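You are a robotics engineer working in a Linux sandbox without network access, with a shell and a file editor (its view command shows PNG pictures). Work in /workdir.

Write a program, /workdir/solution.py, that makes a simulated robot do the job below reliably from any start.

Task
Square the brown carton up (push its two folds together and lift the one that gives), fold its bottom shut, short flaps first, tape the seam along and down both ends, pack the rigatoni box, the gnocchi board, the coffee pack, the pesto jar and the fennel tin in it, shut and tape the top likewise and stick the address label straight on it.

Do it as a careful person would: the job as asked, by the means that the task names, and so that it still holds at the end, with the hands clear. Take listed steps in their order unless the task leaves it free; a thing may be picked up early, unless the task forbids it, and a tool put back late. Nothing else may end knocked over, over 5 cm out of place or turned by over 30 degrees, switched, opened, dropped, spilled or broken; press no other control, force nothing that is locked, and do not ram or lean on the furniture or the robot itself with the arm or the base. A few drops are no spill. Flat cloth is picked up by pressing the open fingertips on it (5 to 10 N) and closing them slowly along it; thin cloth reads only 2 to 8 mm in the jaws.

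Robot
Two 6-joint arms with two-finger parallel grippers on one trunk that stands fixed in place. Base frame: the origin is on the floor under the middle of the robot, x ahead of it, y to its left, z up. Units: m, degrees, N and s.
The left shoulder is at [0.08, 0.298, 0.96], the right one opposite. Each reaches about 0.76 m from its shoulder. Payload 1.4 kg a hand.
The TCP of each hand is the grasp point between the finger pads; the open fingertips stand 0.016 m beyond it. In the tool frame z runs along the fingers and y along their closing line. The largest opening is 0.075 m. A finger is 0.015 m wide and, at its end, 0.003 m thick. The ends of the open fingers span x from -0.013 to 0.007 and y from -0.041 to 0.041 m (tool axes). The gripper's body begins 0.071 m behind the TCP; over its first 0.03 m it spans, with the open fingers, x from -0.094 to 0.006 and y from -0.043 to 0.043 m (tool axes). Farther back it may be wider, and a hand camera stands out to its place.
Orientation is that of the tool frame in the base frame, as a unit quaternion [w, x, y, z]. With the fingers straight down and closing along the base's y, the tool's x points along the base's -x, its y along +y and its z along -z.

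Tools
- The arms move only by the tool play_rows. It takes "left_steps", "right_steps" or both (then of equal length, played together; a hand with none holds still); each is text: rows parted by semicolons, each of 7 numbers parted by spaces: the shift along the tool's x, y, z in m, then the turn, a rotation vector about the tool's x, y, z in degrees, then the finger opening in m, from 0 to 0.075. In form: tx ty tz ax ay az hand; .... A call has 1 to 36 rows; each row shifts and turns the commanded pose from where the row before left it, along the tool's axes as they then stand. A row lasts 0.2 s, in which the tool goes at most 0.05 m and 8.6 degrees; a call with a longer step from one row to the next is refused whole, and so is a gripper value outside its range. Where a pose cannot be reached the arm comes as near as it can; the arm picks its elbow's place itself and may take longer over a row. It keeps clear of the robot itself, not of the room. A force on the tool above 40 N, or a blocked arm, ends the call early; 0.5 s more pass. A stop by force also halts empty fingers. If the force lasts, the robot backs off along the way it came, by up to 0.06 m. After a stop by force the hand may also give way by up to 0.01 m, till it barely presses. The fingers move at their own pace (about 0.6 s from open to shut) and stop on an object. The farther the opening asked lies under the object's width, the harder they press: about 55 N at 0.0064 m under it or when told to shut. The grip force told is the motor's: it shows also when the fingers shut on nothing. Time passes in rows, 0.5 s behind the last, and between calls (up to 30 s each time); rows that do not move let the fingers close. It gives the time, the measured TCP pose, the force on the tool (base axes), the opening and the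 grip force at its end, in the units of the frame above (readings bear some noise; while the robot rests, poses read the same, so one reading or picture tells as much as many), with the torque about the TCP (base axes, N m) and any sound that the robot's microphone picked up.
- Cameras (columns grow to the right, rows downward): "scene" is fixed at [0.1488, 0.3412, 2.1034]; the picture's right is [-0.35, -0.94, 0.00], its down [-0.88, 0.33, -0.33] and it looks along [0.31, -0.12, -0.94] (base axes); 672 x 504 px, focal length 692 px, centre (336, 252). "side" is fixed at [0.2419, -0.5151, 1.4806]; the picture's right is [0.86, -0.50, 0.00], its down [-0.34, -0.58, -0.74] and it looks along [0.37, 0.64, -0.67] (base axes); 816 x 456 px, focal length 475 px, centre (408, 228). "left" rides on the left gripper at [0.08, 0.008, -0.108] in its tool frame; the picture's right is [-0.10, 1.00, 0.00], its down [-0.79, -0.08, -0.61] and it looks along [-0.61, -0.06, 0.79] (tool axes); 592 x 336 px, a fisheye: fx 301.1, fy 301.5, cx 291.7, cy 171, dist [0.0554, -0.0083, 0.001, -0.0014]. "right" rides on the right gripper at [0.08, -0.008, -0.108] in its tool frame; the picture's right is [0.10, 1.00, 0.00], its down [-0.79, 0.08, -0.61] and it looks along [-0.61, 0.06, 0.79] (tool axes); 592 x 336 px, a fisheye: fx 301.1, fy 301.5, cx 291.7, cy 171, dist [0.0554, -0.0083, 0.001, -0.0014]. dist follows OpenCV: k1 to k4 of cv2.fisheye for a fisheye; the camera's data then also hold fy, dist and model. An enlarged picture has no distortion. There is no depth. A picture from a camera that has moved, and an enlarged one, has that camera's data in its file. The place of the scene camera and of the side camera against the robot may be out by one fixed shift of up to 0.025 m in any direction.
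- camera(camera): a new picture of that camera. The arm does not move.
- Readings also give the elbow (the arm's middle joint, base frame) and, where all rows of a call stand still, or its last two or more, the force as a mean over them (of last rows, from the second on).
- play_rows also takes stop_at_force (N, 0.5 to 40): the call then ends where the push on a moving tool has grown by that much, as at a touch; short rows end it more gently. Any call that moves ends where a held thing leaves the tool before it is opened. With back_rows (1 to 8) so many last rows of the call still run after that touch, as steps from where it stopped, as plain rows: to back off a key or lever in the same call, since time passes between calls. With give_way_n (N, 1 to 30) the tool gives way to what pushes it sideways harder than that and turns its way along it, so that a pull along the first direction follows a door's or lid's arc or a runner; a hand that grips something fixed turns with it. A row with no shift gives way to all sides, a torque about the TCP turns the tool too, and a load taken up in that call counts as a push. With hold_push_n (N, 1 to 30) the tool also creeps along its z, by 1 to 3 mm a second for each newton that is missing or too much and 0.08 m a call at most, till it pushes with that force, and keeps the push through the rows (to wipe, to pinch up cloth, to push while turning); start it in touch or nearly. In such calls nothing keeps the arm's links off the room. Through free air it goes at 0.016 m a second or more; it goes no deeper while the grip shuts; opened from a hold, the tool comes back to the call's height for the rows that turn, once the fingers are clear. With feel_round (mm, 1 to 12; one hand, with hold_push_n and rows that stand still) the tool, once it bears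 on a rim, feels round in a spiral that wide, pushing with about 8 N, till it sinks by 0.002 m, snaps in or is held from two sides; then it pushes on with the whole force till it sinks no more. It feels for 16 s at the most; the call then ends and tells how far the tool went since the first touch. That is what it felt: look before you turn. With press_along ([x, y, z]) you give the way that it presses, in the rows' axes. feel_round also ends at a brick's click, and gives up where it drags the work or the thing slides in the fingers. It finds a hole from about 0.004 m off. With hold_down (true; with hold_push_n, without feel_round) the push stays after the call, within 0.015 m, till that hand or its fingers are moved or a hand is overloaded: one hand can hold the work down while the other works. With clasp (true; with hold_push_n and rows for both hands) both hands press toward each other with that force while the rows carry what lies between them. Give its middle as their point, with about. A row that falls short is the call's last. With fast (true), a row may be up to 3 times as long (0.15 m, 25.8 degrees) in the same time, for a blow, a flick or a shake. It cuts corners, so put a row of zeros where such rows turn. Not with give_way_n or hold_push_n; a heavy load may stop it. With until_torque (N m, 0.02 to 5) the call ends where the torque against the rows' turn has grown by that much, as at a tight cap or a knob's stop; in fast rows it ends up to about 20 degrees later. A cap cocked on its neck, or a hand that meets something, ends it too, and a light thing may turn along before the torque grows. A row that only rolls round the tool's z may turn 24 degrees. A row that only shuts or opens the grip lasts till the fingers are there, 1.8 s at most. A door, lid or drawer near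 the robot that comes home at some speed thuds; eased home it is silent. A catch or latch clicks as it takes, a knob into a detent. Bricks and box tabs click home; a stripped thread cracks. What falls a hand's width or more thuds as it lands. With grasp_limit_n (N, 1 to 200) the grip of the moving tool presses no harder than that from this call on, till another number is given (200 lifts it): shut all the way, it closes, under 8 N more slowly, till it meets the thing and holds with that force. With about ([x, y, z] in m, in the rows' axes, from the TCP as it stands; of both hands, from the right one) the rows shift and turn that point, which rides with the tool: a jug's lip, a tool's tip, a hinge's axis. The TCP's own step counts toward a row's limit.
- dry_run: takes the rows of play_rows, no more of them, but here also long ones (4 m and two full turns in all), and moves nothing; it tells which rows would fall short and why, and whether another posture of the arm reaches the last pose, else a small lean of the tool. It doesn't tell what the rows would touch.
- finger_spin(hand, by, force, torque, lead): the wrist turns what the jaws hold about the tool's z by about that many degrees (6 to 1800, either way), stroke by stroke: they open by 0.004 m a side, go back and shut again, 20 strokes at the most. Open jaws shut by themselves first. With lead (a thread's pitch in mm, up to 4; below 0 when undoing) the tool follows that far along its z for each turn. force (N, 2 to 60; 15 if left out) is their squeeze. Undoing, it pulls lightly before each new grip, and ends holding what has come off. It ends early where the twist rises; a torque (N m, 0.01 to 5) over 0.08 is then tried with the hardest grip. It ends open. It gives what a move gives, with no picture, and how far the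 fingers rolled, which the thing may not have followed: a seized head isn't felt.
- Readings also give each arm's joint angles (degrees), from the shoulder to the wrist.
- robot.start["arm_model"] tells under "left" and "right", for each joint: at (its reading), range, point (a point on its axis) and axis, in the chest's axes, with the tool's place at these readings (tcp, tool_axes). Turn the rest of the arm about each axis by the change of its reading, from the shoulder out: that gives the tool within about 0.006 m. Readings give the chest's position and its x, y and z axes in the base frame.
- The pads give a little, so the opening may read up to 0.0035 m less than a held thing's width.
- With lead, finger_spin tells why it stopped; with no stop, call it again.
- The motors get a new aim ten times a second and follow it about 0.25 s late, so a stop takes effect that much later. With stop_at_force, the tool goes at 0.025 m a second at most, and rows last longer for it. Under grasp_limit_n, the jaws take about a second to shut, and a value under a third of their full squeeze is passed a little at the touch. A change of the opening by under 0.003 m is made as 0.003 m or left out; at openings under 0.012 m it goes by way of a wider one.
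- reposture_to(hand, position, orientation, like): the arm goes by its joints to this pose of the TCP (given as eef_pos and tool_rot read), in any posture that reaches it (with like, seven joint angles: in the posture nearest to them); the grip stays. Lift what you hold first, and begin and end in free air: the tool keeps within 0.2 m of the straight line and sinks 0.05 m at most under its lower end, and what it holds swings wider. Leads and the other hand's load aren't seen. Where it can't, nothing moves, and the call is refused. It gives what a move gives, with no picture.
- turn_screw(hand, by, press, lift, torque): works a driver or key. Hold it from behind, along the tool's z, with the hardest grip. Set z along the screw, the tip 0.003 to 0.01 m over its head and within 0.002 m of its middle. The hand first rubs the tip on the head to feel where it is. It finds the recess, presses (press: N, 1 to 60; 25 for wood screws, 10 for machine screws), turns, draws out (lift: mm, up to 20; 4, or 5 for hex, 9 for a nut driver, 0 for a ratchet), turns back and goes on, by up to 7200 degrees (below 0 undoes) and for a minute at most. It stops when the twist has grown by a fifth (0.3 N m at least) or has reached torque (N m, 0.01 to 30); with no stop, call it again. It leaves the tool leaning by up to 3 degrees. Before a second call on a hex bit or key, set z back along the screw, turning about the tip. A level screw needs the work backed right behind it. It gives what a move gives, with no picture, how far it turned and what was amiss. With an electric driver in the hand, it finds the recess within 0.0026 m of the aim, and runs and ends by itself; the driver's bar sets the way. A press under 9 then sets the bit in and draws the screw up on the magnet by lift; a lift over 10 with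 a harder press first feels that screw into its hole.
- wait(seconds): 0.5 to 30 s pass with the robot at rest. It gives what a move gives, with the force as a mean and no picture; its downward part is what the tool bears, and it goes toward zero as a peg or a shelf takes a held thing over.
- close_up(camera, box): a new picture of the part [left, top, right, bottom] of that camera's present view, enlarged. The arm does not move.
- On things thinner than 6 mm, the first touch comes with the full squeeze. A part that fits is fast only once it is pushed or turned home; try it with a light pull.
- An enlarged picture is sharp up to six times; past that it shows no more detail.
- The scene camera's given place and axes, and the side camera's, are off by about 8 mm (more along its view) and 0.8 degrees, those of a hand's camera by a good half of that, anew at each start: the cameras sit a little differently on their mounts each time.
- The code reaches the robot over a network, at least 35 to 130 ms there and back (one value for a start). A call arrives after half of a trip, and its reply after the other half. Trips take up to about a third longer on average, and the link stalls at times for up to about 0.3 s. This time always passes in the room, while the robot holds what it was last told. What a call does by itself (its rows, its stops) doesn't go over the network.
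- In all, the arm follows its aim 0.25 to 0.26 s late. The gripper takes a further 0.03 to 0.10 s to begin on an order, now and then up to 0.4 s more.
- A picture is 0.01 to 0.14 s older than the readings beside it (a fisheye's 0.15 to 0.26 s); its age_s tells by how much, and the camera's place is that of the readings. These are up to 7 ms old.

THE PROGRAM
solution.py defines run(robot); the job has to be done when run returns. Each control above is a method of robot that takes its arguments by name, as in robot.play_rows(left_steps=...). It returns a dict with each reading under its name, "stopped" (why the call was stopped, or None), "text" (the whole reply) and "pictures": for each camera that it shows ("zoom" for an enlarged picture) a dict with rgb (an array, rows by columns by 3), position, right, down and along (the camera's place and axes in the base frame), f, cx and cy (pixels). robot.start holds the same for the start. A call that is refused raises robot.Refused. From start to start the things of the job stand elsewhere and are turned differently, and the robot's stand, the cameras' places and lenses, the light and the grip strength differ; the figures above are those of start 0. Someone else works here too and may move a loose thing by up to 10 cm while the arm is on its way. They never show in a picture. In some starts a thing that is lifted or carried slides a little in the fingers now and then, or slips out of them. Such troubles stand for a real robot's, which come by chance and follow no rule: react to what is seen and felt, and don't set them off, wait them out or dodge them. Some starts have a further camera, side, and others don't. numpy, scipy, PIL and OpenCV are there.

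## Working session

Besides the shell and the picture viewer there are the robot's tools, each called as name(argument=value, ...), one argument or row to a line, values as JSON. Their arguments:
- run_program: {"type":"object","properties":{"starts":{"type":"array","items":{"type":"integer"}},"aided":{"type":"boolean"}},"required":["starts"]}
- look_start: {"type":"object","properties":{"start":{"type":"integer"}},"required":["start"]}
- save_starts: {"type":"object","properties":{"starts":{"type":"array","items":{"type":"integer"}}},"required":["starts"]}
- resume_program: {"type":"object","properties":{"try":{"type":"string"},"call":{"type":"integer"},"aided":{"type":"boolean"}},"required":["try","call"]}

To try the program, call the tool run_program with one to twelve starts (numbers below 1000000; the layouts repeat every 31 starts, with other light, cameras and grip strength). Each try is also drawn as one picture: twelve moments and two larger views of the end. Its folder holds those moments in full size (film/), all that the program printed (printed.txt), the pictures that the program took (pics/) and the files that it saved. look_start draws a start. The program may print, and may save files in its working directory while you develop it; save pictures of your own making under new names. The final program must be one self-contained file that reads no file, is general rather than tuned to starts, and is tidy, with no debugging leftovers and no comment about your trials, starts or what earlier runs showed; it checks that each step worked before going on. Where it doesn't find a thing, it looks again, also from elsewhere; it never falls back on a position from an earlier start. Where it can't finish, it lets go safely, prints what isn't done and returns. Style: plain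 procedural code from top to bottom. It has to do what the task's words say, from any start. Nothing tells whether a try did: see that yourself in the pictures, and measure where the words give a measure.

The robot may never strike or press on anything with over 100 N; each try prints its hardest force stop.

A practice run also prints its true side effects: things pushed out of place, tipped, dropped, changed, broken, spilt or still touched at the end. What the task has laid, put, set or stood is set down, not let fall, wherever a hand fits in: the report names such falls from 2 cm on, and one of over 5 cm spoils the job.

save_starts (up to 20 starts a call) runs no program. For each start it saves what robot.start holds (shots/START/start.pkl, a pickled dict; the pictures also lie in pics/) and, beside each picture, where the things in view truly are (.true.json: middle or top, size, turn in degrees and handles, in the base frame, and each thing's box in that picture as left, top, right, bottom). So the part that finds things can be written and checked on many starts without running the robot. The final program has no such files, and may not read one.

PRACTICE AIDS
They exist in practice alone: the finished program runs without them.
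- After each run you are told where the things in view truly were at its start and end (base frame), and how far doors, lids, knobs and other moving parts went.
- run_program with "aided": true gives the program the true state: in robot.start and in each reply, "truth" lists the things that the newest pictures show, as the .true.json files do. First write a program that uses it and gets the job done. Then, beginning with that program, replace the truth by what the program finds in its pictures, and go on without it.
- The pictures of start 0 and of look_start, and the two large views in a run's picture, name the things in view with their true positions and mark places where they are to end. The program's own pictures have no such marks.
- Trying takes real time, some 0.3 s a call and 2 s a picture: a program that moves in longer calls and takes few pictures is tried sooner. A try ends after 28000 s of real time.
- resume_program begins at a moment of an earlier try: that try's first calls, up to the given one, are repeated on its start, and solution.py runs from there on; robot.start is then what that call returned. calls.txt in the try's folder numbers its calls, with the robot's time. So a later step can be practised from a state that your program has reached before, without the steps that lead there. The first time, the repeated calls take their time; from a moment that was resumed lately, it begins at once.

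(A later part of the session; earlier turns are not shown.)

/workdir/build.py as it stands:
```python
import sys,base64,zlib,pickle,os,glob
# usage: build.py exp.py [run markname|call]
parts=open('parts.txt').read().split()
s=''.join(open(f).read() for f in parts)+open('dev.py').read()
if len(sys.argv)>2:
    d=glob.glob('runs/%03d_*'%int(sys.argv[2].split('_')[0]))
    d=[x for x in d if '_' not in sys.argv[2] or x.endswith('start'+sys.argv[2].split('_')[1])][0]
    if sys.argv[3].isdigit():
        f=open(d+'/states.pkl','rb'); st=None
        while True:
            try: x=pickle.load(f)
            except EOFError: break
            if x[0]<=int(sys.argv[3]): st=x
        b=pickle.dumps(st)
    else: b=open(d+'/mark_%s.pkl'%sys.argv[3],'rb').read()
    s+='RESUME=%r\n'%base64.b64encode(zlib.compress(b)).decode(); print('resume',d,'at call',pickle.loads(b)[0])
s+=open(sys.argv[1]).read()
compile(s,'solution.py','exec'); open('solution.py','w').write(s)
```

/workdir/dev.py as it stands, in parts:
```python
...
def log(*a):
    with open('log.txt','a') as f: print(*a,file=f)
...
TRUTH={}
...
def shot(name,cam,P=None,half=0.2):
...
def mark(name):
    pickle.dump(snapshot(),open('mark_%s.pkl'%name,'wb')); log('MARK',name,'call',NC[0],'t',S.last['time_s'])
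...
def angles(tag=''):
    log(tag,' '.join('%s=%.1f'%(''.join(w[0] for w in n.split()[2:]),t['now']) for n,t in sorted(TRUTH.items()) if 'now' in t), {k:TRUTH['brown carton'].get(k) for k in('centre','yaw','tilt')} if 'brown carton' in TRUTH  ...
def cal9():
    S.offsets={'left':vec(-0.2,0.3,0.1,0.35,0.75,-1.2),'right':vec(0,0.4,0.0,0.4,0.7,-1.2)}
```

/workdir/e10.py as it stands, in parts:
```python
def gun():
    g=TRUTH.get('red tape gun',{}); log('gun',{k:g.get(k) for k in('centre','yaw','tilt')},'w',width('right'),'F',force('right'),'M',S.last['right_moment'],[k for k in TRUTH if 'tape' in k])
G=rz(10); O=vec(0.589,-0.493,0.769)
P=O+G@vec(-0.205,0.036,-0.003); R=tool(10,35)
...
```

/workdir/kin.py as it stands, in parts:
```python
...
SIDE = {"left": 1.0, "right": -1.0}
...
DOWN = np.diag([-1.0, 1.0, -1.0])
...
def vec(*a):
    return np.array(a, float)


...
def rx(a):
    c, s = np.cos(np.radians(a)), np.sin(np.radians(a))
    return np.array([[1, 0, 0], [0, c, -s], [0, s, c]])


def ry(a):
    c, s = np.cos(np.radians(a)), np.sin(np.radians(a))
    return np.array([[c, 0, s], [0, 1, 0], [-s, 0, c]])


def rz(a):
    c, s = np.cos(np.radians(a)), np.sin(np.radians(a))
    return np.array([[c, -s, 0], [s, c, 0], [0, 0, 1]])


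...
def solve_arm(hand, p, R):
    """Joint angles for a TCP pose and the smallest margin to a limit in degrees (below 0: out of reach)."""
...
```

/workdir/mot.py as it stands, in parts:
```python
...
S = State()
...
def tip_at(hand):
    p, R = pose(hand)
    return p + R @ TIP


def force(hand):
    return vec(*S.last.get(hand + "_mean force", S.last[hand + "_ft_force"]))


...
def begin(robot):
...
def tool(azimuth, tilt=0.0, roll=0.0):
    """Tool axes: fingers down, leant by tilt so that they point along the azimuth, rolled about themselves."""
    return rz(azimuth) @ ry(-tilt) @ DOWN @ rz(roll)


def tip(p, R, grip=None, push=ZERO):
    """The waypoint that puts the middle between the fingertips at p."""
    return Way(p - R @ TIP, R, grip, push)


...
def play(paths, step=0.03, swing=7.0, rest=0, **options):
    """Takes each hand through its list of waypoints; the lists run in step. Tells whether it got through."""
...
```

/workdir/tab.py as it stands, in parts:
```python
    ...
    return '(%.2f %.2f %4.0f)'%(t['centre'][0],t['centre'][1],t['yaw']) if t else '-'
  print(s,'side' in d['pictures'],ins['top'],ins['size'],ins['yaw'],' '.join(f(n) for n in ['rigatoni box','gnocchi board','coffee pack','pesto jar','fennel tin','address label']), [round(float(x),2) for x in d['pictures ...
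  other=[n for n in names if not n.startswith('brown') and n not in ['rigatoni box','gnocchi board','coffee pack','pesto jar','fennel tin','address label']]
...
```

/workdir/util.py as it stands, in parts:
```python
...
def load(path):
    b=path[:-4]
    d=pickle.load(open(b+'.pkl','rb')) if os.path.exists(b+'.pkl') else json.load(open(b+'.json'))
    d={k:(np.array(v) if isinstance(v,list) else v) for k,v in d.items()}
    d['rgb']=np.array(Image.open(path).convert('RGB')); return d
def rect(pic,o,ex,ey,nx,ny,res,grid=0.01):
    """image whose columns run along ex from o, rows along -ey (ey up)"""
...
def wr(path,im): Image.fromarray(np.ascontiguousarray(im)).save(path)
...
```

View /workdir/v/m.png

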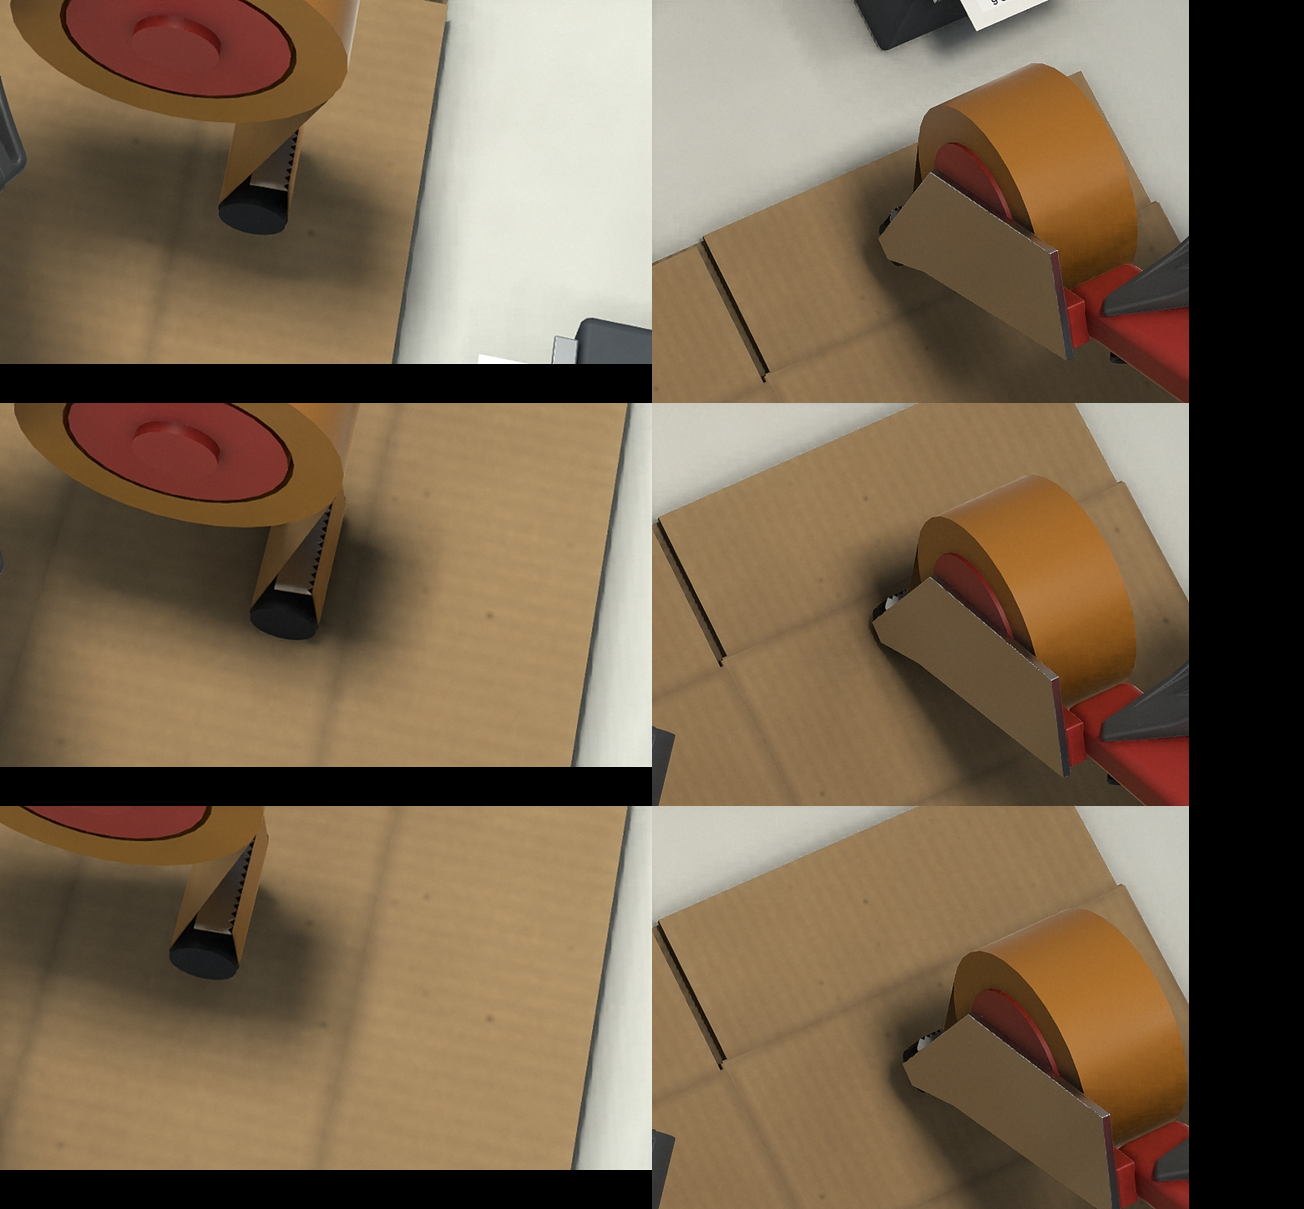

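```bash
cd /workdir; cat e8.py; echo ------; cat e8b.py; echo -----; cat e8c.py; echo ----; cat runs/020_start9/log.txt runs/021_start9/log.txt | cut -c1-200; cat cal.py
```

```text
def look(n):
    shot(n,'side',vec(0.41,-0.05,0.82),0.42); angles(n)
def run(robot):
    begin(robot); cal9()
    C=vec(0.41,-0.045,0.74)
    def L(a,f,shift=0):
        tl=35+max(0,a-75)*0.6
        return pushing('left',tip(C+vec(0,0.126-shift,0.003*np.sin(np.radians(tl))),rx(-tl)@DOWN),-f*Y-4*Z)
    def Rr(a,f,up=0.006):
        s,c=np.sin(np.radians(a)),np.cos(np.radians(a))
        el=np.degrees(np.arctan2(0.17*s,0.24+0.17*c)); R=rx(-8-0.5*el)@DOWN
        fold=C+vec(0,-0.12-0.17*c-0.003,0.003+0.17*s+0.003+up)
        return pushing('right',tip(fold+R@vec(0,0,0.009)-0.003*Y,R),f*(rx(-el)@Y))
    l,r=L(2,0),Rr(2,0,0)
    play({'left':[(l[0]+0.01*Y+0.06*Z,l[1],0),(l[0]+0.004*Y+0.006*Z,l[1],0)],'right':[(r[0]-0.012*Y+0.06*Z,r[1],0),(r[0]-0.012*Y,r[1],0)]},step=0.025,rest=1)
    play({'left':[L(2,0)]},step=0.006)
    play({'left':[L(2,4),L(2,14),L(2,28)],'right':[Rr(2,5,0),Rr(2,14,0.002),Rr(2,28,0.010)]},step=0.008,rest=1)
    look('a0')
    for k,(a,f) in enumerate([(10,22),(20,16),(35,10),(60,6),(90,4)]):
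        play({'left':[L(a,f)],'right':[Rr(a,f)]},step=0.012,rest=1)
        look('a%d'%(k+1))
    mark('sq')
    for top in (90,105,120):
        play({'left':[L(a,4) for a in range(80,top+1,5)],'right':[Rr(a,4) for a in range(80,top+1,5)]},step=0.015,rest=1)
        look('b%d'%top)
        play({'right':[Rr(a,0) for a in range(top,top-41,-10)]},step=0.015,rest=1)
        look('c%d'%top)
    call('wait',seconds=10); look('d')
------
def look(n):
    shot(n,'side',vec(0.41,-0.05,0.82),0.42); angles(n)
def run(robot):
    restore(robot)
    C=vec(0.41,-0.045,0.74)
    def L(a,f,shift=0):
        tl=min(58,35+max(0,a-75)*0.7)
        return pushing('left',tip(C+vec(0,0.126-shift,0.003*np.sin(np.radians(tl))),rx(-tl)@DOWN),-f*Y-4*Z)
    def Rr(a,f,up=0.003,shift=0,tl=None):
        s,c=np.sin(np.radians(a)),np.cos(np.radians(a))
        el=np.degrees(np.arctan2(0.17*s,0.24+0.17*c)); R=ry(-12)@rx(-8 if tl is None else tl)@DOWN
        fold=C+vec(0,-0.12-0.17*c-0.003-shift,0.003+0.17*s+0.003+up)
        return pushing('right',tip(fold+0.012*vec(0,c,-s)-0.003*vec(0,s,c),R),f*(rx(-el)@Y))
    play({'left':[L(90,4,0.03)],'right':[Rr(90,4,0.0,0.03)]},step=0.012)
    look('a')
    for top in (105,118):
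        play({'left':[L(a,4,0.03) for a in range(90,top+1,4)],'right':[Rr(a,4,0,0.03) for a in range(90,top+1,4)]},step=0.015,rest=1)
        look('b%d'%top)
        if top==118: mark('over')
        play({'right':[Rr(a,0,0,0.03) for a in range(top,44,-10)]},step=0.02,rest=1)
        look('c%d'%top)
        play({'left':[L(90,4,0.03)],'right':[Rr(a,4,0,0.03) for a in range(50,91,10)]},step=0.02)
-----
def look(n):
    shot(n,'side',vec(0.41,-0.0,0.82),0.42); angles(n)
def run(robot):
    restore(robot)
    C=vec(0.41,-0.045,0.74)
    def Rr(a,f,up=0.003,shift=0.03):
        s,c=np.sin(np.radians(a)),np.cos(np.radians(a))
        R=ry(-12-max(0,a-118)*0.3)@rx(-8+max(0,a-118)*0.5)@DOWN
        fold=C+vec(0,-0.12-0.17*c-0.003-shift,0.003+0.17*s+0.003+up)
        return tip(fold+0.012*vec(0,c,-s)-0.003*vec(0,s,c),R)
    play({'right':[Rr(125,0,0)]})
    p,R=S.cmd['left']
    play({'left':[(p+vec(0,0.03,0.02),R),(p+vec(-0.1,0.14,0.1),R),(vec(0.25,0.3,0.95),DOWN)]})
    look('a')
    for top in (145,155,165):
        play({'right':[Rr(a,0,0) for a in range(125,top+1,5)]},step=0.02,rest=1)
        look('b%d'%top)
        play({'right':[Rr(a,0,0) for a in list(range(top,70,-10))+[70]]},step=0.025,rest=1)
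        look('c%d'%top)
        if top==165: break
        play({'right':[Rr(a,0,-0.002) for a in range(80,126,9)]},step=0.02)
    mark('free')
----
a bbf=0.0 btf=0.0 bw=64.3 fbf=0.1 ftf=0.3 lbf=-0.0 ltf=1.6 lw=115.7 rbf=-0.0 rtf=-0.0 rw=115.7 {'centre': [0.406, -0.047, 0.742], 'yaw': -90.0, 'tilt': 0}
b145 bbf=0.0 btf=0.0 bw=45.0 fbf=0.1 ftf=0.3 lbf=-0.0 ltf=1.6 lw=135.0 rbf=-0.0 rtf=-0.0 rw=135.0 {'centre': [0.407, -0.045, 0.742], 'yaw': -90.0, 'tilt': 0}
c145 bbf=0.0 btf=0.0 bw=101.9 fbf=0.1 ftf=0.3 lbf=-0.0 ltf=1.6 lw=135.0 rbf=-0.0 rtf=-0.0 rw=78.1 {'centre': [0.407, -0.04, 0.742], 'yaw': -90.0, 'tilt': 0}
b155 bbf=0.0 btf=0.0 bw=45.0 fbf=0.1 ftf=0.3 lbf=-0.0 ltf=1.6 lw=135.0 rbf=-0.0 rtf=-0.0 rw=135.0 {'centre': [0.407, -0.039, 0.742], 'yaw': -90.0, 'tilt': 0}
c155 bbf=0.0 btf=0.0 bw=45.0 fbf=0.1 ftf=0.3 lbf=-0.0 ltf=1.6 lw=135.0 rbf=-0.0 rtf=-0.0 rw=135.0 {'centre': [0.407, -0.038, 0.742], 'yaw': -90.0, 'tilt': 0}
b165 bbf=0.0 btf=0.0 bw=45.0 fbf=0.1 ftf=0.3 lbf=-0.0 ltf=1.6 lw=135.0 rbf=-0.0 rtf=-0.0 rw=135.0 {'centre': [0.407, -0.036, 0.742], 'yaw': -90.0, 'tilt': 0}
c165 bbf=0.0 btf=0.0 bw=47.0 fbf=0.1 ftf=0.3 lbf=-0.0 ltf=1.6 lw=135.0 rbf=-0.0 rtf=-0.0 rw=133.0 {'centre': [0.411, -0.025, 0.742], 'yaw': -90.0, 'tilt': 0}
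MARK free call 40 t 58.9
gun {'centre': [0.439, -0.466, 0.769], 'size': [0.307, 0.125, 0.058], 'yaw': 10.0, 'tilt': 0, 'handles': [[0.35, -0.499, 0.769]]} w 0.0599 F [-1.32  0.39  2.14] M [-0.02, 0.08, -0.04]
MARK pre call 3 t 3.2
gun {'centre': [0.439, -0.462, 0.769], 'size': [0.307, 0.125, 0.058], 'yaw': 9.0, 'tilt': 0, 'handles': [[0.349, -0.495, 0.769]]} w 0.0218 F [-1.    0.49  2.5 ] M [0.02, 0.16, 0.02]
gun {'centre': [0.43, -0.46, 0.82], 'size': [0.307, 0.125, 0.058], 'yaw': 9.0, 'tilt': 3, 'handles': [[0.34, -0.492, 0.824]]} w 0.0218 F [-0.79  1.17 -6.3 ] M [-0.13, 0.26, 0.0]
MARK held call 7 t 8.4
gun {'centre': [0.414, -0.343, 0.961], 'size': [0.307, 0.125, 0.058], 'yaw': 74.0, 'tilt': 67, 'handles': [[0.408, -0.399, 1.039]]} w 0.0218 F [ 5.6 -0.4 -1.7] M [-0.12, 0.11, 0.05]
MARK up call 13 t 16.3
from util import *
from scipy.optimize import least_squares
from scipy.ndimage import map_coordinates
def outline(C,yaw):
    """sample points: list of candidates (n,2,3), tangent, outward"""
    e=rz(yaw+180)@X; d=rz(yaw+90)@X
    segs=[]
    def add(a,b,a2,b2,out,n):
        t=(np.arange(n)+0.5)[:,None]/n
        f=lambda v: C+v[0]*e+v[1]*d+v[2]*Z
        A=f(a)+t*(f(b)-f(a)); B=f(a2)+t*(f(b2)-f(a2))
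        segs.append((np.stack([A,B],1),np.tile(unit(f(b)-f(a)),(n,1)),np.tile(out,(n,1))))
    for s in (1,-1):
        add((-0.285,s*0.142,0.0135),(-0.125,s*0.142,0.0135),(-0.285,s*0.138,0.006),(-0.125,s*0.138,0.0002),s*d,14)
        add((-0.115,s*0.142,0.0135),(-0.055,s*0.142,0.0135),(-0.115,s*0.142,0.0),(-0.055,s*0.142,0.0),s*d,5)
        add((-0.04,s*0.138,0.013),(0.115,s*0.138,0.0067),(-0.04,s*0.142,0.0),(0.115,s*0.142,0.0),s*d,14)
        add((0.119,s*0.062,0.0065),(0.119,s*0.135,0.0065),(0.119,s*0.062,0.0),(0.119,s*0.135,0.0),e,7)
        add((-0.289,s*0.062,0.0135),(-0.289,s*0.135,0.0135),(-0.289,s*0.062,0.006),(-0.289,s*0.135,0.006),-e,7)
    add((0.1225,-0.05,0.0055),(0.1225,0.05,0.0055),(0.1225,-0.05,0.001),(0.1225,0.05,0.001),e,9)
    add((-0.2925,-0.05,0.0125),(-0.2925,0.05,0.0125),(-0.2925,-0.05,0.007),(-0.2925,0.05,0.007),-e,9)
    return [np.concatenate(x) for x in zip(*segs)]
def measure(pic,model,reach):
    cand,tan,out=model
    uv=project(pic,cand); t=project(pic,cand[:,0]+0.002*tan)-uv[:,0]; t/=np.linalg.norm(t,axis=1)[:,None]
    n=np.stack([-t[:,1],t[:,0]],1); n*=np.sign(((project(pic,cand[:,0]+0.002*out)-uv[:,0])*n).sum(1))[:,None]
    k=((uv[:,1]-uv[:,0])*n).sum(1)>0; i=np.arange(len(k)); P=cand[i,k*1]; uv=uv[i,k*1]
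    s=np.arange(-reach-6,reach+6.01,0.5); xy=uv[:,None]+s[None,:,None]*n[:,None]
    img=pic['f32']; prof=cv2.remap(img,xy[...,0].astype('f4')-0.5,xy[...,1].astype('f4')-0.5,cv2.INTER_LINEAR,borderValue=0)
    ch=(prof[...,0]-prof[...,2])/(prof.sum(-1)+20); B=prof[...,2]
    g=np.zeros_like(B); g[:,2:-2]=B[:,4:]-B[:,:-4]
    ok=np.zeros(B.shape,bool); ok[:,12:-12]=(ch[:,:-24]>0.13)&(ch[:,18:-6]<0.09)&(B[:,18:-6]>55)&(ch[:,24:]<0.08)
    g2=g*ok; j=g2.argmax(1); good=g2[i,j]>12; j=np.clip(j,1,len(s)-2)
    a,b,c=g[i,j-1],g[i,j],g[i,j+1]; off=s[j]+0.5*np.clip(0.5*(a-c)/(a-2*b+c-1e-6),-1,1)
    return P[good],(uv+off[:,None]*n)[good],n[good]
MASS=[(1.47,0.5),(0.98,0.5)]
def torques(h,q):
    sh,el,pi,wr_,tcp,R=arm_points(h,q); s=SIDE[h]; A=rz(-s*q[0]); ay=A@Y
    a5=s*A@ry(q[1]+q[2]+q[3]-180)@X
    ms=[(1.47,(sh+el)/2),(0.98,(el+pi)/2),(0.47,(pi+wr_)/2),(0.4,wr_),(0.7,wr_+R@vec(0.004,0,0.07))]
    t=lambda o,ax,k: sum(np.cross(p-o,vec(0,0,-9.81*m))@ax for m,p in ms[k:])
    return vec(0,t(sh,ay,0),t(el,ay,1),t(pi,ay,2),t(wr_,a5,4),t(wr_,-s*R[:,2],4))
def campose(pic,h,dq,mount):
    q=pic['qq']; p0,R0=pic['pose']; p1,R1=arm_points(h,q)[4:]; p2,R2=arm_points(h,q+dq)[4:]
    Rt=R2@R1.T@R0; pt=p0+p2-p1
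    M=R0.T@np.array([pic['right'],pic['down'],pic['along']]).T; c=R0.T@(pic['position']-p0)
    M=Rt@turn(mount[3:])@M
    return dict(pic,position=pt+Rt@(c+mount[:3]),right=M[:,0],down=M[:,1],along=M[:,2])
def freepose(pic,x):
    M=turn(x[3:])@np.array([pic['right'],pic['down'],pic['along']]).T
    return dict(pic,position=pic['position']+x[:3],right=M[:,0],down=M[:,1],along=M[:,2])
def resid(pic,m): return ((project(pic,m[0])-m[1])*m[2]).sum(1)
if __name__=='__main__':
  model=outline(vec(0.41,-0.045,0.74),-90)
  store={}
  for st in (9,40,71):
    for h in SIDE:
        pics=[load(f) for f in sorted(glob.glob(f'runs/008_start{st}/c_{h}_*.png'))]
        for p in pics: p['f32']=p['rgb'].astype('f4'); p['qq']=solve_arm(h,*p['pose'])[0]; p['tau']=torques(h,p['qq'])
        ms=[]
        for p in pics:
            x=np.zeros(6)
            for reach in (30,20,10,5,3):
                m=measure(freepose(p,x),model,reach)
                x=least_squares(lambda x: np.r_[resid(freepose(p,x),m),x[:3]/0.02,x[3:]/5],x,loss='soft_l1',f_scale=0.5).x
            ms.append(m); p['rms']=np.sqrt(np.median(resid(freepose(p,x),m)**2)); p['x']=x
        store[st,h]=([{k:v for k,v in p.items() if k not in('rgb','f32')} for p in pics],ms)
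        print(st,h,[(len(m[0]),round(float(p['rms']),2)) for p,m in zip(pics,ms)])
  pickle.dump(store,open('cal.pkl','wb'))
```

```bash
cd /workdir; cat > lay.py <<'EOF'
from util import *
def things(n):
    f=glob.glob('shots/%d/pics/*.true.json'%n); T={}
    for x in f: T.update({t['name']:t for t in json.load(open(x))['things']})
    return T
def corners(c,yaw,a0,a1,b0,b1):
    R=rz(yaw)[:2,:2]; return np.array([np.array(c[:2])+R@v for v in [(a0,b0),(a1,b0),(a1,b1),(a0,b1)]])
GOODS=['rigatoni box','gnocchi board','coffee pack','pesto jar','fennel tin']
def draw(n,sc=300):
    T=things(n); W,H=int(1.3*sc),int(0.85*sc); im=np.full((H,W,3),255,np.uint8)
    px=lambda P: np.round(np.stack([(0.6-P[...,1])*sc,(0.95-P[...,0])*sc],-1)).astype(np.int32)
    for x in np.arange(0.2,0.91,0.1): cv2.line(im,tuple(px(vec(x,0.6))),tuple(px(vec(x,-0.7))),(225,225,225))
    for y in np.arange(-0.6,0.61,0.1): cv2.line(im,tuple(px(vec(0.1,y))),tuple(px(vec(0.95,y))),(225,225,225) if abs(y)>0.01 else (150,150,150))
    c=T['brown carton']; cv2.fillPoly(im,[px(corners(c['centre'],c['yaw'],-0.12,0.29,-0.142,0.142))],(210,170,120))
    for g in GOODS:
        if g not in T: continue
        t=T[g]; s=t['size']; cv2.fillPoly(im,[px(corners(t['centre'],t['yaw'],-s[0]/2,s[0]/2,-s[1]/2,s[1]/2))],(0,130,0))
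    for g,col in (('red tape gun',(220,0,0)),('address label',(0,0,0))):
        if g not in T: continue
        t=T[g]; s=t['size']; cv2.polylines(im,[px(corners(t['centre'],t['yaw'],-s[0]/2,s[0]/2,-s[1]/2,s[1]/2))],True,col,2)
    cv2.putText(im,str(n),(5,20),0,0.7,(0,0,255),2)
    return im
if __name__=='__main__':
    ims=[draw(n,240) for n in range(31)]; ims+= [np.zeros_like(ims[0])]*4
    wr('v/m.png',np.vstack([np.hstack(ims[5*i:5*i+5]) for i in range(7)]))
EOF
python3 lay.py
```

```text
Traceback (most recent call last):
  File "/workdir/lay.py", line 24, in <module>
    ims=[draw(n,240) for n in range(31)]; ims+= [np.zeros_like(ims[0])]*4
         ~~~~^^^^^^^
  File "/workdir/lay.py", line 14, in draw
    c=T['brown carton']; cv2.fillPoly(im,[px(corners(c['centre'],c['yaw'],-0.12,0.29,-0.142,0.142))],(210,170,120))
      ~^^^^^^^^^^^^^^^^
KeyError: 'brown carton'
```

View /workdir/v/m.png

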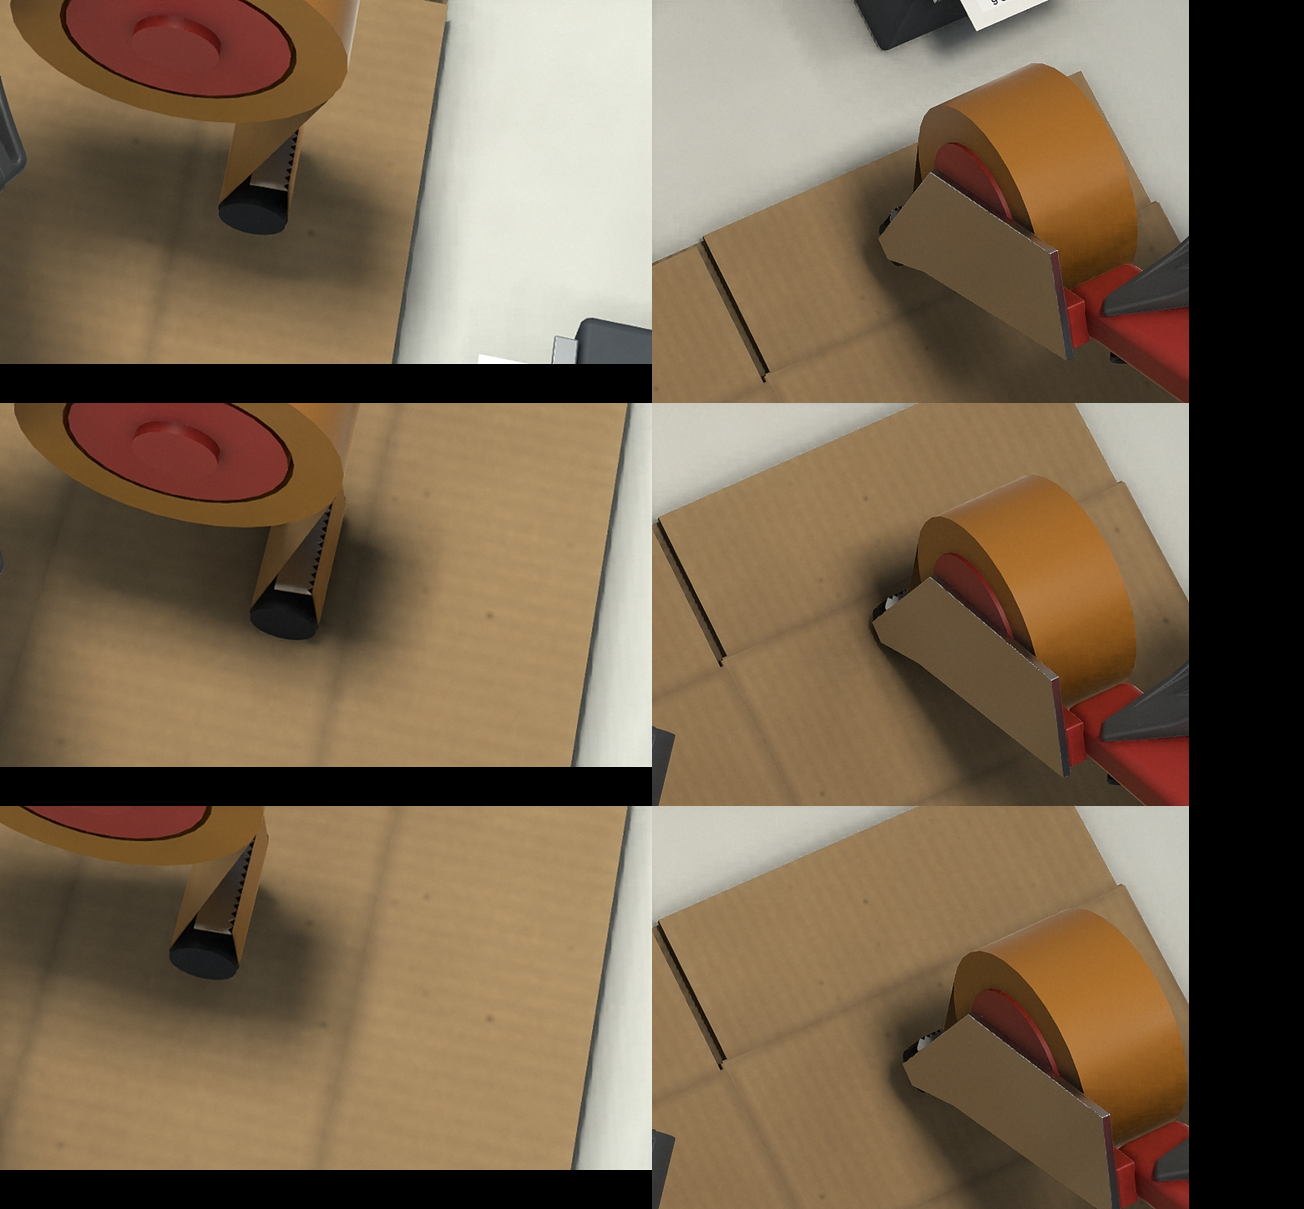

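```bash
cd /workdir; ls shots/0 shots/0/pics shots/1/pics shots/23/pics; python3 - <<'EOF'
from lay import *
for n in range(31):
    T=things(n); print(n,[k for k in ['brown carton','red tape gun','address label']+GOODS if k not in T], len(glob.glob('shots/%d/pics/*side.png'%n)), [k for k in T if not k.startswith('brown') and k not in GOODS+['red tape gun','address label']])
EOF
cat tab.py
```

```text
shots/0:
pics
start.pkl

shots/0/pics:
000_left.json
000_left.png
000_left.true.json
000_right.json
000_right.png
000_right.true.json
000_scene.json
000_scene.png
000_scene.true.json
000_side.json
000_side.png
000_side.true.json

shots/1/pics:
000_left.json
000_left.png
000_left.true.json
000_right.json
000_right.png
000_right.true.json
000_scene.json
000_scene.png
000_scene.true.json
000_side.json
000_side.png
000_side.true.json

shots/23/pics:
000_left.json
000_left.png
000_left.true.json
000_right.json
000_right.png
000_right.true.json
000_scene.json
000_scene.png
000_scene.true.json
000_side.json
000_side.png
000_side.true.json
0 ['red tape gun'] 1 []
1 ['brown carton', 'red tape gun'] 1 []
2 ['red tape gun'] 1 []
3 ['brown carton', 'red tape gun'] 1 []
4 ['red tape gun'] 1 []
5 ['red tape gun'] 1 []
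6 ['brown carton', 'red tape gun'] 1 []
7 ['brown carton', 'red tape gun'] 1 []
8 ['red tape gun'] 1 []
9 [] 1 []
10 ['red tape gun'] 1 []
11 ['red tape gun'] 1 []
12 ['red tape gun'] 1 []
13 ['red tape gun'] 1 []
14 ['red tape gun'] 1 []
15 ['red tape gun'] 1 []
16 ['brown carton', 'red tape gun'] 1 ['label feeder', 'leaflet']
17 ['red tape gun'] 1 []
18 ['red tape gun'] 1 []
19 ['red tape gun'] 1 []
20 ['red tape gun'] 1 []
21 ['red tape gun'] 1 []
22 [] 1 []
23 ['red tape gun'] 1 []
24 ['red tape gun'] 1 []
25 ['red tape gun'] 1 []
26 ['red tape gun'] 1 []
27 ['red tape gun'] 1 []
28 ['red tape gun'] 1 []
29 ['red tape gun'] 1 []
30 ['brown carton'] 1 []
import json,pickle,os,glob
for s in range(31):
  names={}
  for f in glob.glob(f'shots/{s}/pics/*.true.json'):
    for t in json.load(open(f))['things']:
      t.pop('box',None); names[t['name']]=t
  d=pickle.load(open(f'shots/{s}/start.pkl','rb'))
  ins=names['brown carton inside']
  def f(n):
    t=names.get(n)
    return '(%.2f %.2f %4.0f)'%(t['centre'][0],t['centre'][1],t['yaw']) if t else '-'
  print(s,'side' in d['pictures'],ins['top'],ins['size'],ins['yaw'],' '.join(f(n) for n in ['rigatoni box','gnocchi board','coffee pack','pesto jar','fennel tin','address label']), [round(float(x),2) for x in d['pictures']['scene']['position']], d['chest position'])
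  other=[n for n in names if not n.startswith('brown') and n not in ['rigatoni box','gnocchi board','coffee pack','pesto jar','fennel tin','address label']]
  if other: print(other)
```

```bash
cd /workdir; cat > t.py <<'EOF'
from util import *
ims=[]
for n in range(31):
    p=load('shots/%d/pics/000_scene.png'%n)
    res=0.0036
    im=rect(p,vec(0.15,0.6,0.75),-Y,X,int(1.4/res),int(0.8/res),res,0)
    px=lambda x,y:(int((0.6-y)/res),int(im.shape[0]-1-(x-0.15)/res))
    for x in np.arange(0.2,0.91,0.1):
        for y in np.arange(-0.7,0.61,0.1): cv2.circle(im,px(x,y),2 if abs(y)<0.01 or abs(x-0.4)<0.01 else 1,(0,200,0),-1)
    cv2.putText(im,str(n),(5,20),0,0.7,(0,0,255),2); ims.append(im)
ims+=[np.zeros_like(ims[0])]
wr('v/m.png',np.vstack([np.hstack(ims[4*i:4*i+4]) for i in range(4)]))
wr('v/m1.png',np.vstack([np.hstack(ims[4*i:4*i+4]) for i in range(4,8)]))
EOF
python3 t.py
```

```text
(no output)
```

View /workdir/v/m.png

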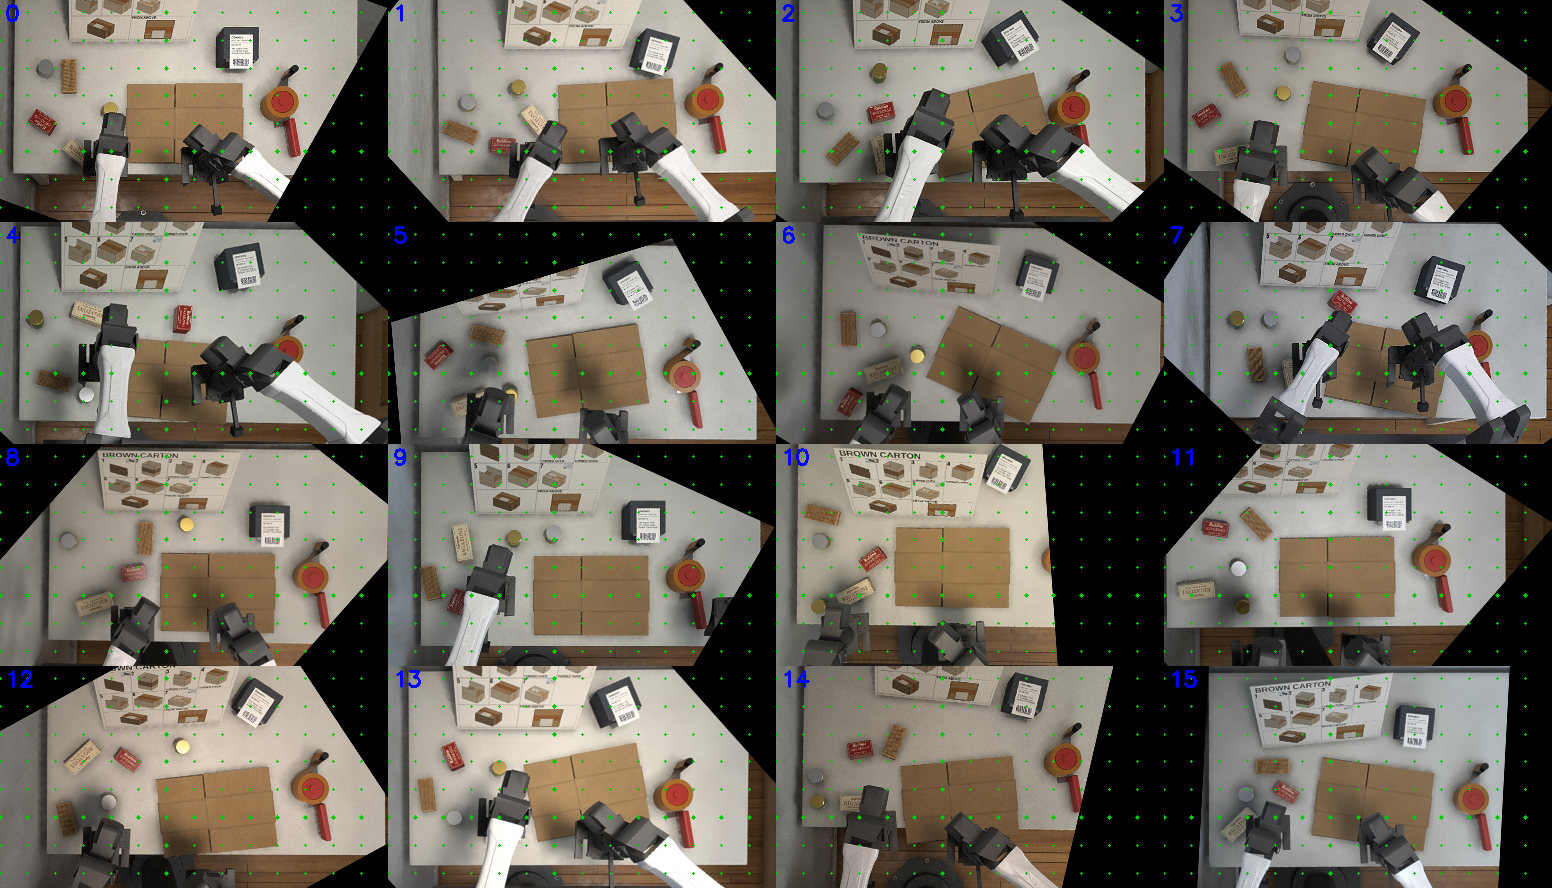

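View /workdir/v/m1.png

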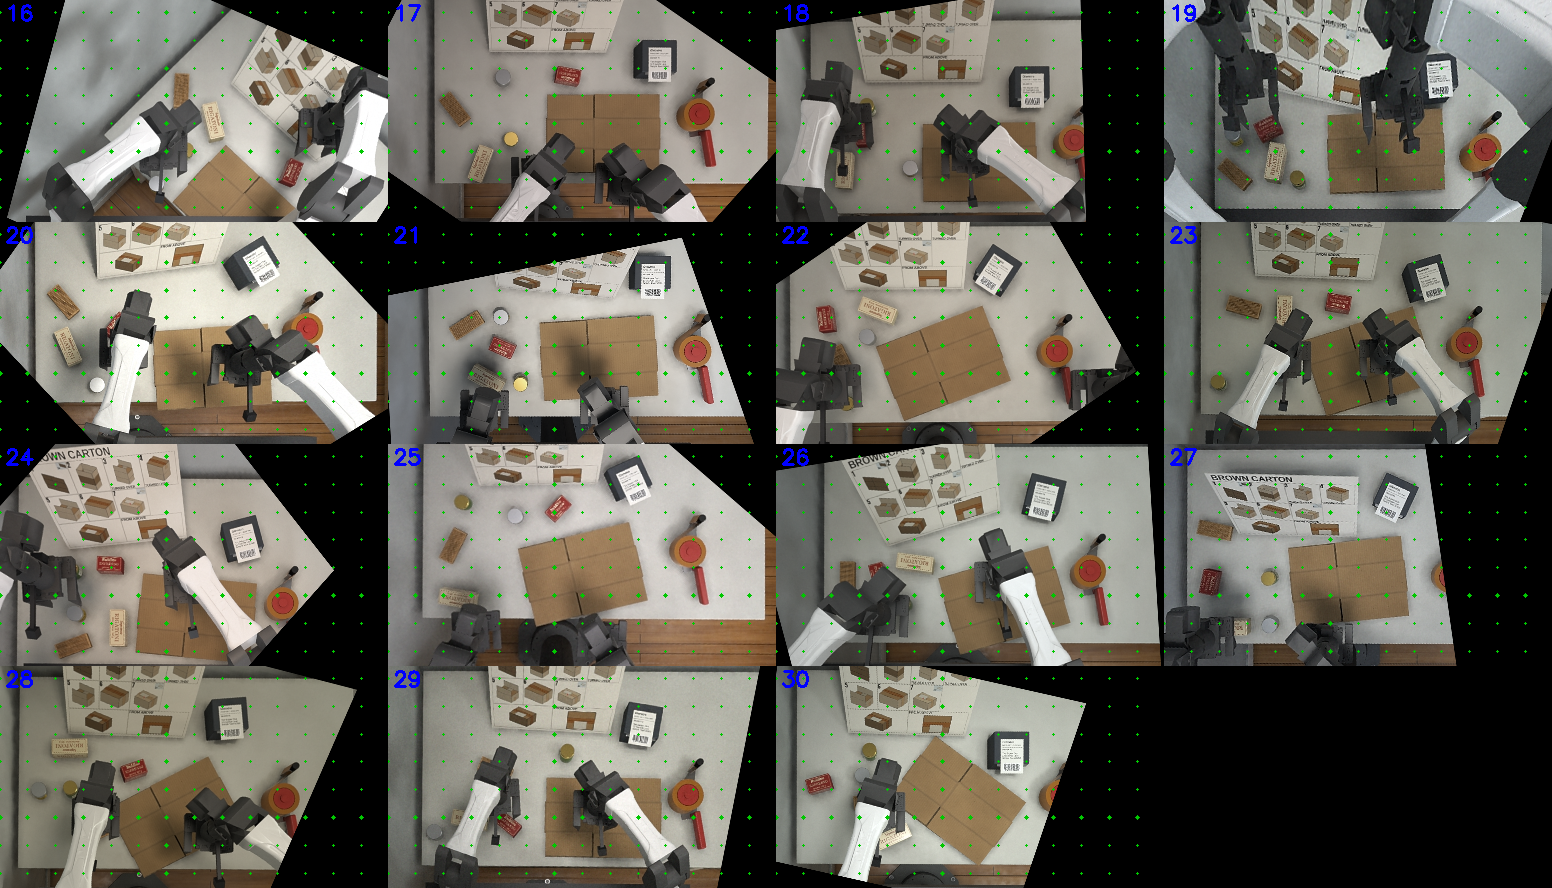

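```bash
cd /workdir; cat > t.py <<'EOF'
from util import *
import itertools
def hands(c,phi,gam,dl,F=np.eye(3),half=0.12):
    out={}
    for h,s in SIDE.items():
        R=F@ry(phi+dl)@tool(-90*s,gam)
        out[h]=tip(c+F@vec(0,s*half,0),R)
    return out
for cx,cy in((0.41,-0.075),(0.47,-0.075),(0.41,-0.0),(0.36,-0.05)):
  for span in (90,180):
    res=[]
    for gam in range(40,91,10):
        for dl in range(-90,91,10):
            m=99
            for phi in np.linspace(-span/2,span/2,7):
                for z in (0.86,0.92):
                    for h,w in hands(vec(cx,cy,z),phi,gam,dl).items(): m=min(m,solve_arm(h,w.p,w.R)[1])
            res.append((round(m),gam,dl))
    print(cx,cy,span,sorted(res)[::-1][:8])
EOF
python3 t.py
```

```text
0.41 -0.075 90 [(-6, 50, -20), (-7, 60, -20), (-7, 40, -20), (-10, 70, -20), (-10, 70, -30), (-10, 60, -30), (-11, 50, -30), (-18, 60, -10)]
0.41 -0.075 180 [(-51, 80, -10), (-52, 90, 80), (-52, 90, 70), (-52, 90, 50), (-52, 90, 40), (-52, 90, 20), (-52, 90, 10), (-52, 90, -10)]
0.47 -0.075 90 [(-4, 50, -30), (-5, 60, -30), (-5, 40, -30), (-8, 70, -40), (-10, 70, -30), (-12, 60, -40), (-18, 50, -40), (-21, 60, -20)]
0.47 -0.075 180 [(-56, 90, -80), (-58, 90, -70), (-61, 90, -50), (-61, 60, -30), (-62, 90, -60), (-62, 90, -90), (-63, 90, -40), (-64, 70, -20)]
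0.41 -0.0 90 [(10, 70, -20), (8, 80, -20), (8, 60, -20), (7, 80, -10), (6, 50, -20), (3, 70, -10), (1, 40, -20), (-2, 80, -30)]
0.41 -0.0 180 [(-42, 80, -10), (-45, 80, -20), (-51, 80, 0), (-52, 90, 80), (-52, 90, 70), (-52, 90, 50), (-52, 90, 40), (-52, 90, 20)]
0.36 -0.05 90 [(-2, 50, -20), (-4, 40, -20), (-5, 60, -10), (-6, 70, -10), (-6, 60, -20), (-6, 50, -10), (-8, 40, -10), (-9, 70, -20)]
0.36 -0.05 180 [(-47, 70, 0), (-49, 80, 0), (-52, 90, 80), (-52, 90, 70), (-52, 90, 50), (-52, 90, 40), (-52, 90, 20), (-52, 90, 10)]
```

```bash
cd /workdir; cat > t.py <<'EOF'
from util import *
def hands(c,pitch,be,F,half=0.12):
    return {h:tip(c+F@vec(0,s*half,0),F@ry(-pitch)@rx(-s*be)@DOWN) for h,s in SIDE.items()}
for cx,cy,yw in((0.41,-0.075,0),(0.47,-0.075,0),(0.41,-0.0,0),(0.36,-0.05,0),(0.41,-0.04,-30),(0.47,-0.04,-30),(0.5,0,0)):
  for be in (20,30,40):
    s=''
    for pitch in (-10,0,10,30,50,70,90,110):
        z=0.83 if pitch==70 else 0.9
        s+=' %3d:%4d%4d'%(pitch,*[solve_arm(h,w.p,w.R)[1] for h,w in hands(vec(cx,cy,z),pitch,be,rz(yw)).items()])
    print(cx,cy,yw,be,s)
EOF
python3 t.py
```

```text
0.41 -0.075 0 20  -10:  13  11   0:  27  25  10:  41  38  30:  63  51  50:  43  29  70:  20   6  90:  -6 -24 110: -48 -73
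0.41 -0.075 0 30  -10:  22  13   0:  36  26  10:  49  39  30:  57  51  50:  39  30  70:  13   6  90:  -8 -22 110: -47 -69
0.41 -0.075 0 40  -10:  31  14   0:  44  27  10:  54  40  30:  53  46  50:  36  32  70:   9  10  90:  -8 -17 110: -44 -63
0.47 -0.075 0 20  -10: -13  -3   0:  14  15  10:  32  32  30:  63  63  50:  54  42  70:  26  16  90:   0 -10 110: -36 -52
0.47 -0.075 0 30  -10:   3   0   0:  24  17  10:  41  33  30:  71  59  50:  51  43  70:  21  17  90:   0  -8 110: -34 -49
0.47 -0.075 0 40  -10:  17   2   0:  34  18  10:  49  33  30:  59  47  50:  50  46  70:  18  20  90:   0  -5 110: -31 -45
0.41 -0.0 0 20  -10:  13  13   0:  27  27  10:  41  41  30:  55  55  50:  34  34  70:  11  11  90: -16 -16 110: -61 -61
0.41 -0.0 0 30  -10:  19  19   0:  32  32  10:  46  46  30:  52  52  50:  32  32  70:   7   7  90: -17 -17 110: -60 -60
0.41 -0.0 0 40  -10:  24  24   0:  37  37  10:  50  50  30:  50  50  50:  31  31  70:   5   5  90: -15 -15 110: -55 -55
0.36 -0.05 0 20  -10:  22  19   0:  34  31  10:  45  42  30:  50  41  50:  31  21  70:  12  -3  90: -17 -42 110: -65 -90
0.36 -0.05 0 30  -10:  30  22   0:  41  33  10:  53  45  30:  44  40  50:  27  20  70:   3  -7  90: -20 -41 110: -64 -89
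0.36 -0.05 0 40  -10:  37  24   0:  49  35  10:  53  47  30:  41  39  50:  24  21  70:  -2  -5  90: -21 -33 110: -62 -82
0.41 -0.04 -30 20  -10: -53  37   0: -18  44  10:  13  51  30:  51  40  50:  59  29  70:  30  12  90:   0 -15 110: -38 -82
0.41 -0.04 -30 30  -10: -54  47   0: -21  50  10:   8  43  30:  47  32  50:  48  20  70:  35   4  90:   4 -23 110: -36 -78
0.41 -0.04 -30 40  -10: -56  47   0: -26  41  10:   0  35  30:  40  24  50:  36  13  70:  31 -11  90:   8 -31 110: -35 -78
0.47 -0.04 -30 20  -10:-107  32   0: -71  41  10: -33  49  30:  41  51  50:  58  37  70:  39  20  90:   9  -8 110: -27 -62
0.47 -0.04 -30 30  -10:-110  43   0: -77  52  10: -40  57  30:  35  42  50:  46  29  70:  41  13  90:  13 -13 110: -25 -59
0.47 -0.04 -30 40  -10:-113  50   0: -83  55  10: -51  48  30:  19  35  50:  35  23  70:  29   0  90:  17 -17 110: -25 -57
0.5 0 0 20  -10: -23 -23   0:   7   7  10:  28  28  30:  62  62  50:  53  53  70:  23  23  90:  -1  -1 110: -38 -38
0.5 0 0 30  -10: -10 -10   0:  15  15  10:  34  34  30:  64  64  50:  52  52  70:  21  21  90:  -1  -1 110: -36 -36
0.5 0 0 40  -10:  -3  -3   0:  20  20  10:  38  38  30:  52  52  50:  53  53  70:  21  21  90:   0   0 110: -32 -32
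```

```bash
cd /workdir; cat > e11.py <<'EOF'
def look(n,c=vec(0.41,-0.05,0.86)):
    shot(n,'side',c,0.40); angles(n); log('   inside',TRUTH['brown carton inside'])
def sin(a): return np.sin(np.radians(a))
def cos(a): return np.cos(np.radians(a))
def square(C):
    def L(a,f,shift=0):
        tl=min(50,35+max(0,a-75)*0.6)
        return tip(C+vec(0,0.126-shift,0.003*sin(tl)),rx(-tl)@DOWN,0,-f*Y-4*Z*(f>0))
    def Rr(a,f,up=0.006,shift=0):
        s,c=sin(a),cos(a)
        el=np.degrees(np.arctan2(0.17*s,0.24+0.17*c)); R=ry(-12*min(1,a/60)-max(0,a-118)*0.3)@rx(-8+max(0,a-118)*0.5)@DOWN
        fold=C+vec(0,-0.12-0.17*c-0.003-shift,0.003+0.17*s+0.003+up)
        return tip(fold+0.010*vec(0,c,-s)*min(1,a/35)-0.009*Z*max(0,1-a/35)-0.003*vec(0,s,c)-0.003*Y*max(0,1-a/35),R,0,f*(rx(-el)@Y))
    l,r=L(2,0),Rr(2,0,0)
    play({'left':[(l.p+0.01*Y+0.06*Z,l.R,0),(l.p+0.004*Y+0.006*Z,l.R,0)],'right':[(r.p-0.012*Y+0.06*Z,r.R,0),(r.p-0.012*Y,r.R,0)]},step=0.025,rest=1)
    play({'left':[L(2,0.01)]},step=0.006)
    play({'left':[L(2,4),L(2,14),L(2,28)],'right':[Rr(2,5,0),Rr(2,14,0.002),Rr(2,28,0.010)]},step=0.008,rest=1)
    look('a0')
    arc=[(10,22),(20,16),(35,10),(50,8),(60,6),(75,5),(90,4),(100,4),(112,3)]
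    play({'left':[L(a,f,0.03*min(1,a/90)*0) for a,f in arc],'right':[Rr(a,f) for a,f in arc]},step=0.012,rest=1)
    look('a1')
    p,R=S.cmd['left'][:2]
    play({'right':[Rr(118,0,0)]})
    play({'left':[(p+vec(0,0.03,0.02),R),(p+vec(-0.04,0.10,0.12),R)]})
    play({'right':[Rr(a,0,0) for a in (125,130,136,138)]},step=0.015,rest=5)
    look('a2')
    play({'right':[Rr(a,0,0) for a in range(130,59,-10)]},step=0.025,rest=1)
    look('a3'); mark('free')
def hands(c,pitch,F,half,f=0,be=30):
    return {h:tip(c+F@vec(0,s*half,0),F@ry(-pitch)@rx(-s*be)@DOWN,0,-s*f*F@Y) for h,s in SIDE.items()}
def both(seq): return {h:[w[h] for w in seq] for h in SIDE}
def run(robot):
    begin(robot); cal9()
    C=vec(0.41,-0.045,0.74)
    square(C)
    I=np.eye(3); c=C+vec(-0.03,-0.018,0.088)
    play(both([hands(c+0.06*Z,40,I,0.17),hands(c,62,I,0.14)]),rest=1)
    look('b0'); mark('pre')
    play(both([hands(c,62,I,0.123),hands(c,62,I,0.123,8)]),step=0.006,rest=2)
    log('gap',tip_at('left')-tip_at('right'),force('left'),force('right')); look('b1')
    top=vec(0.42,-0.04,0.74+0.1415+0.03)
    play(both([hands(c+0.06*Z,55,I,0.123,8),hands(top+0.045*Z,30,I,0.123,8),hands(top+0.035*Z,-5,I,0.123,8)]),step=0.015,swing=5,rest=2)
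    log('gap',tip_at('left')-tip_at('right'),force('left'),force('right')); look('b2'); mark('hang')
    play(both([hands(top,-5,I,0.123,8)]),step=0.008,rest=2); look('b3')
    play(both([hands(top,-5,I,0.123),hands(top,10,I,0.16)]),step=0.01,rest=2); look('b4'); mark('stand')
EOF
python3 build.py e11.py
```

```text
(no output)
```

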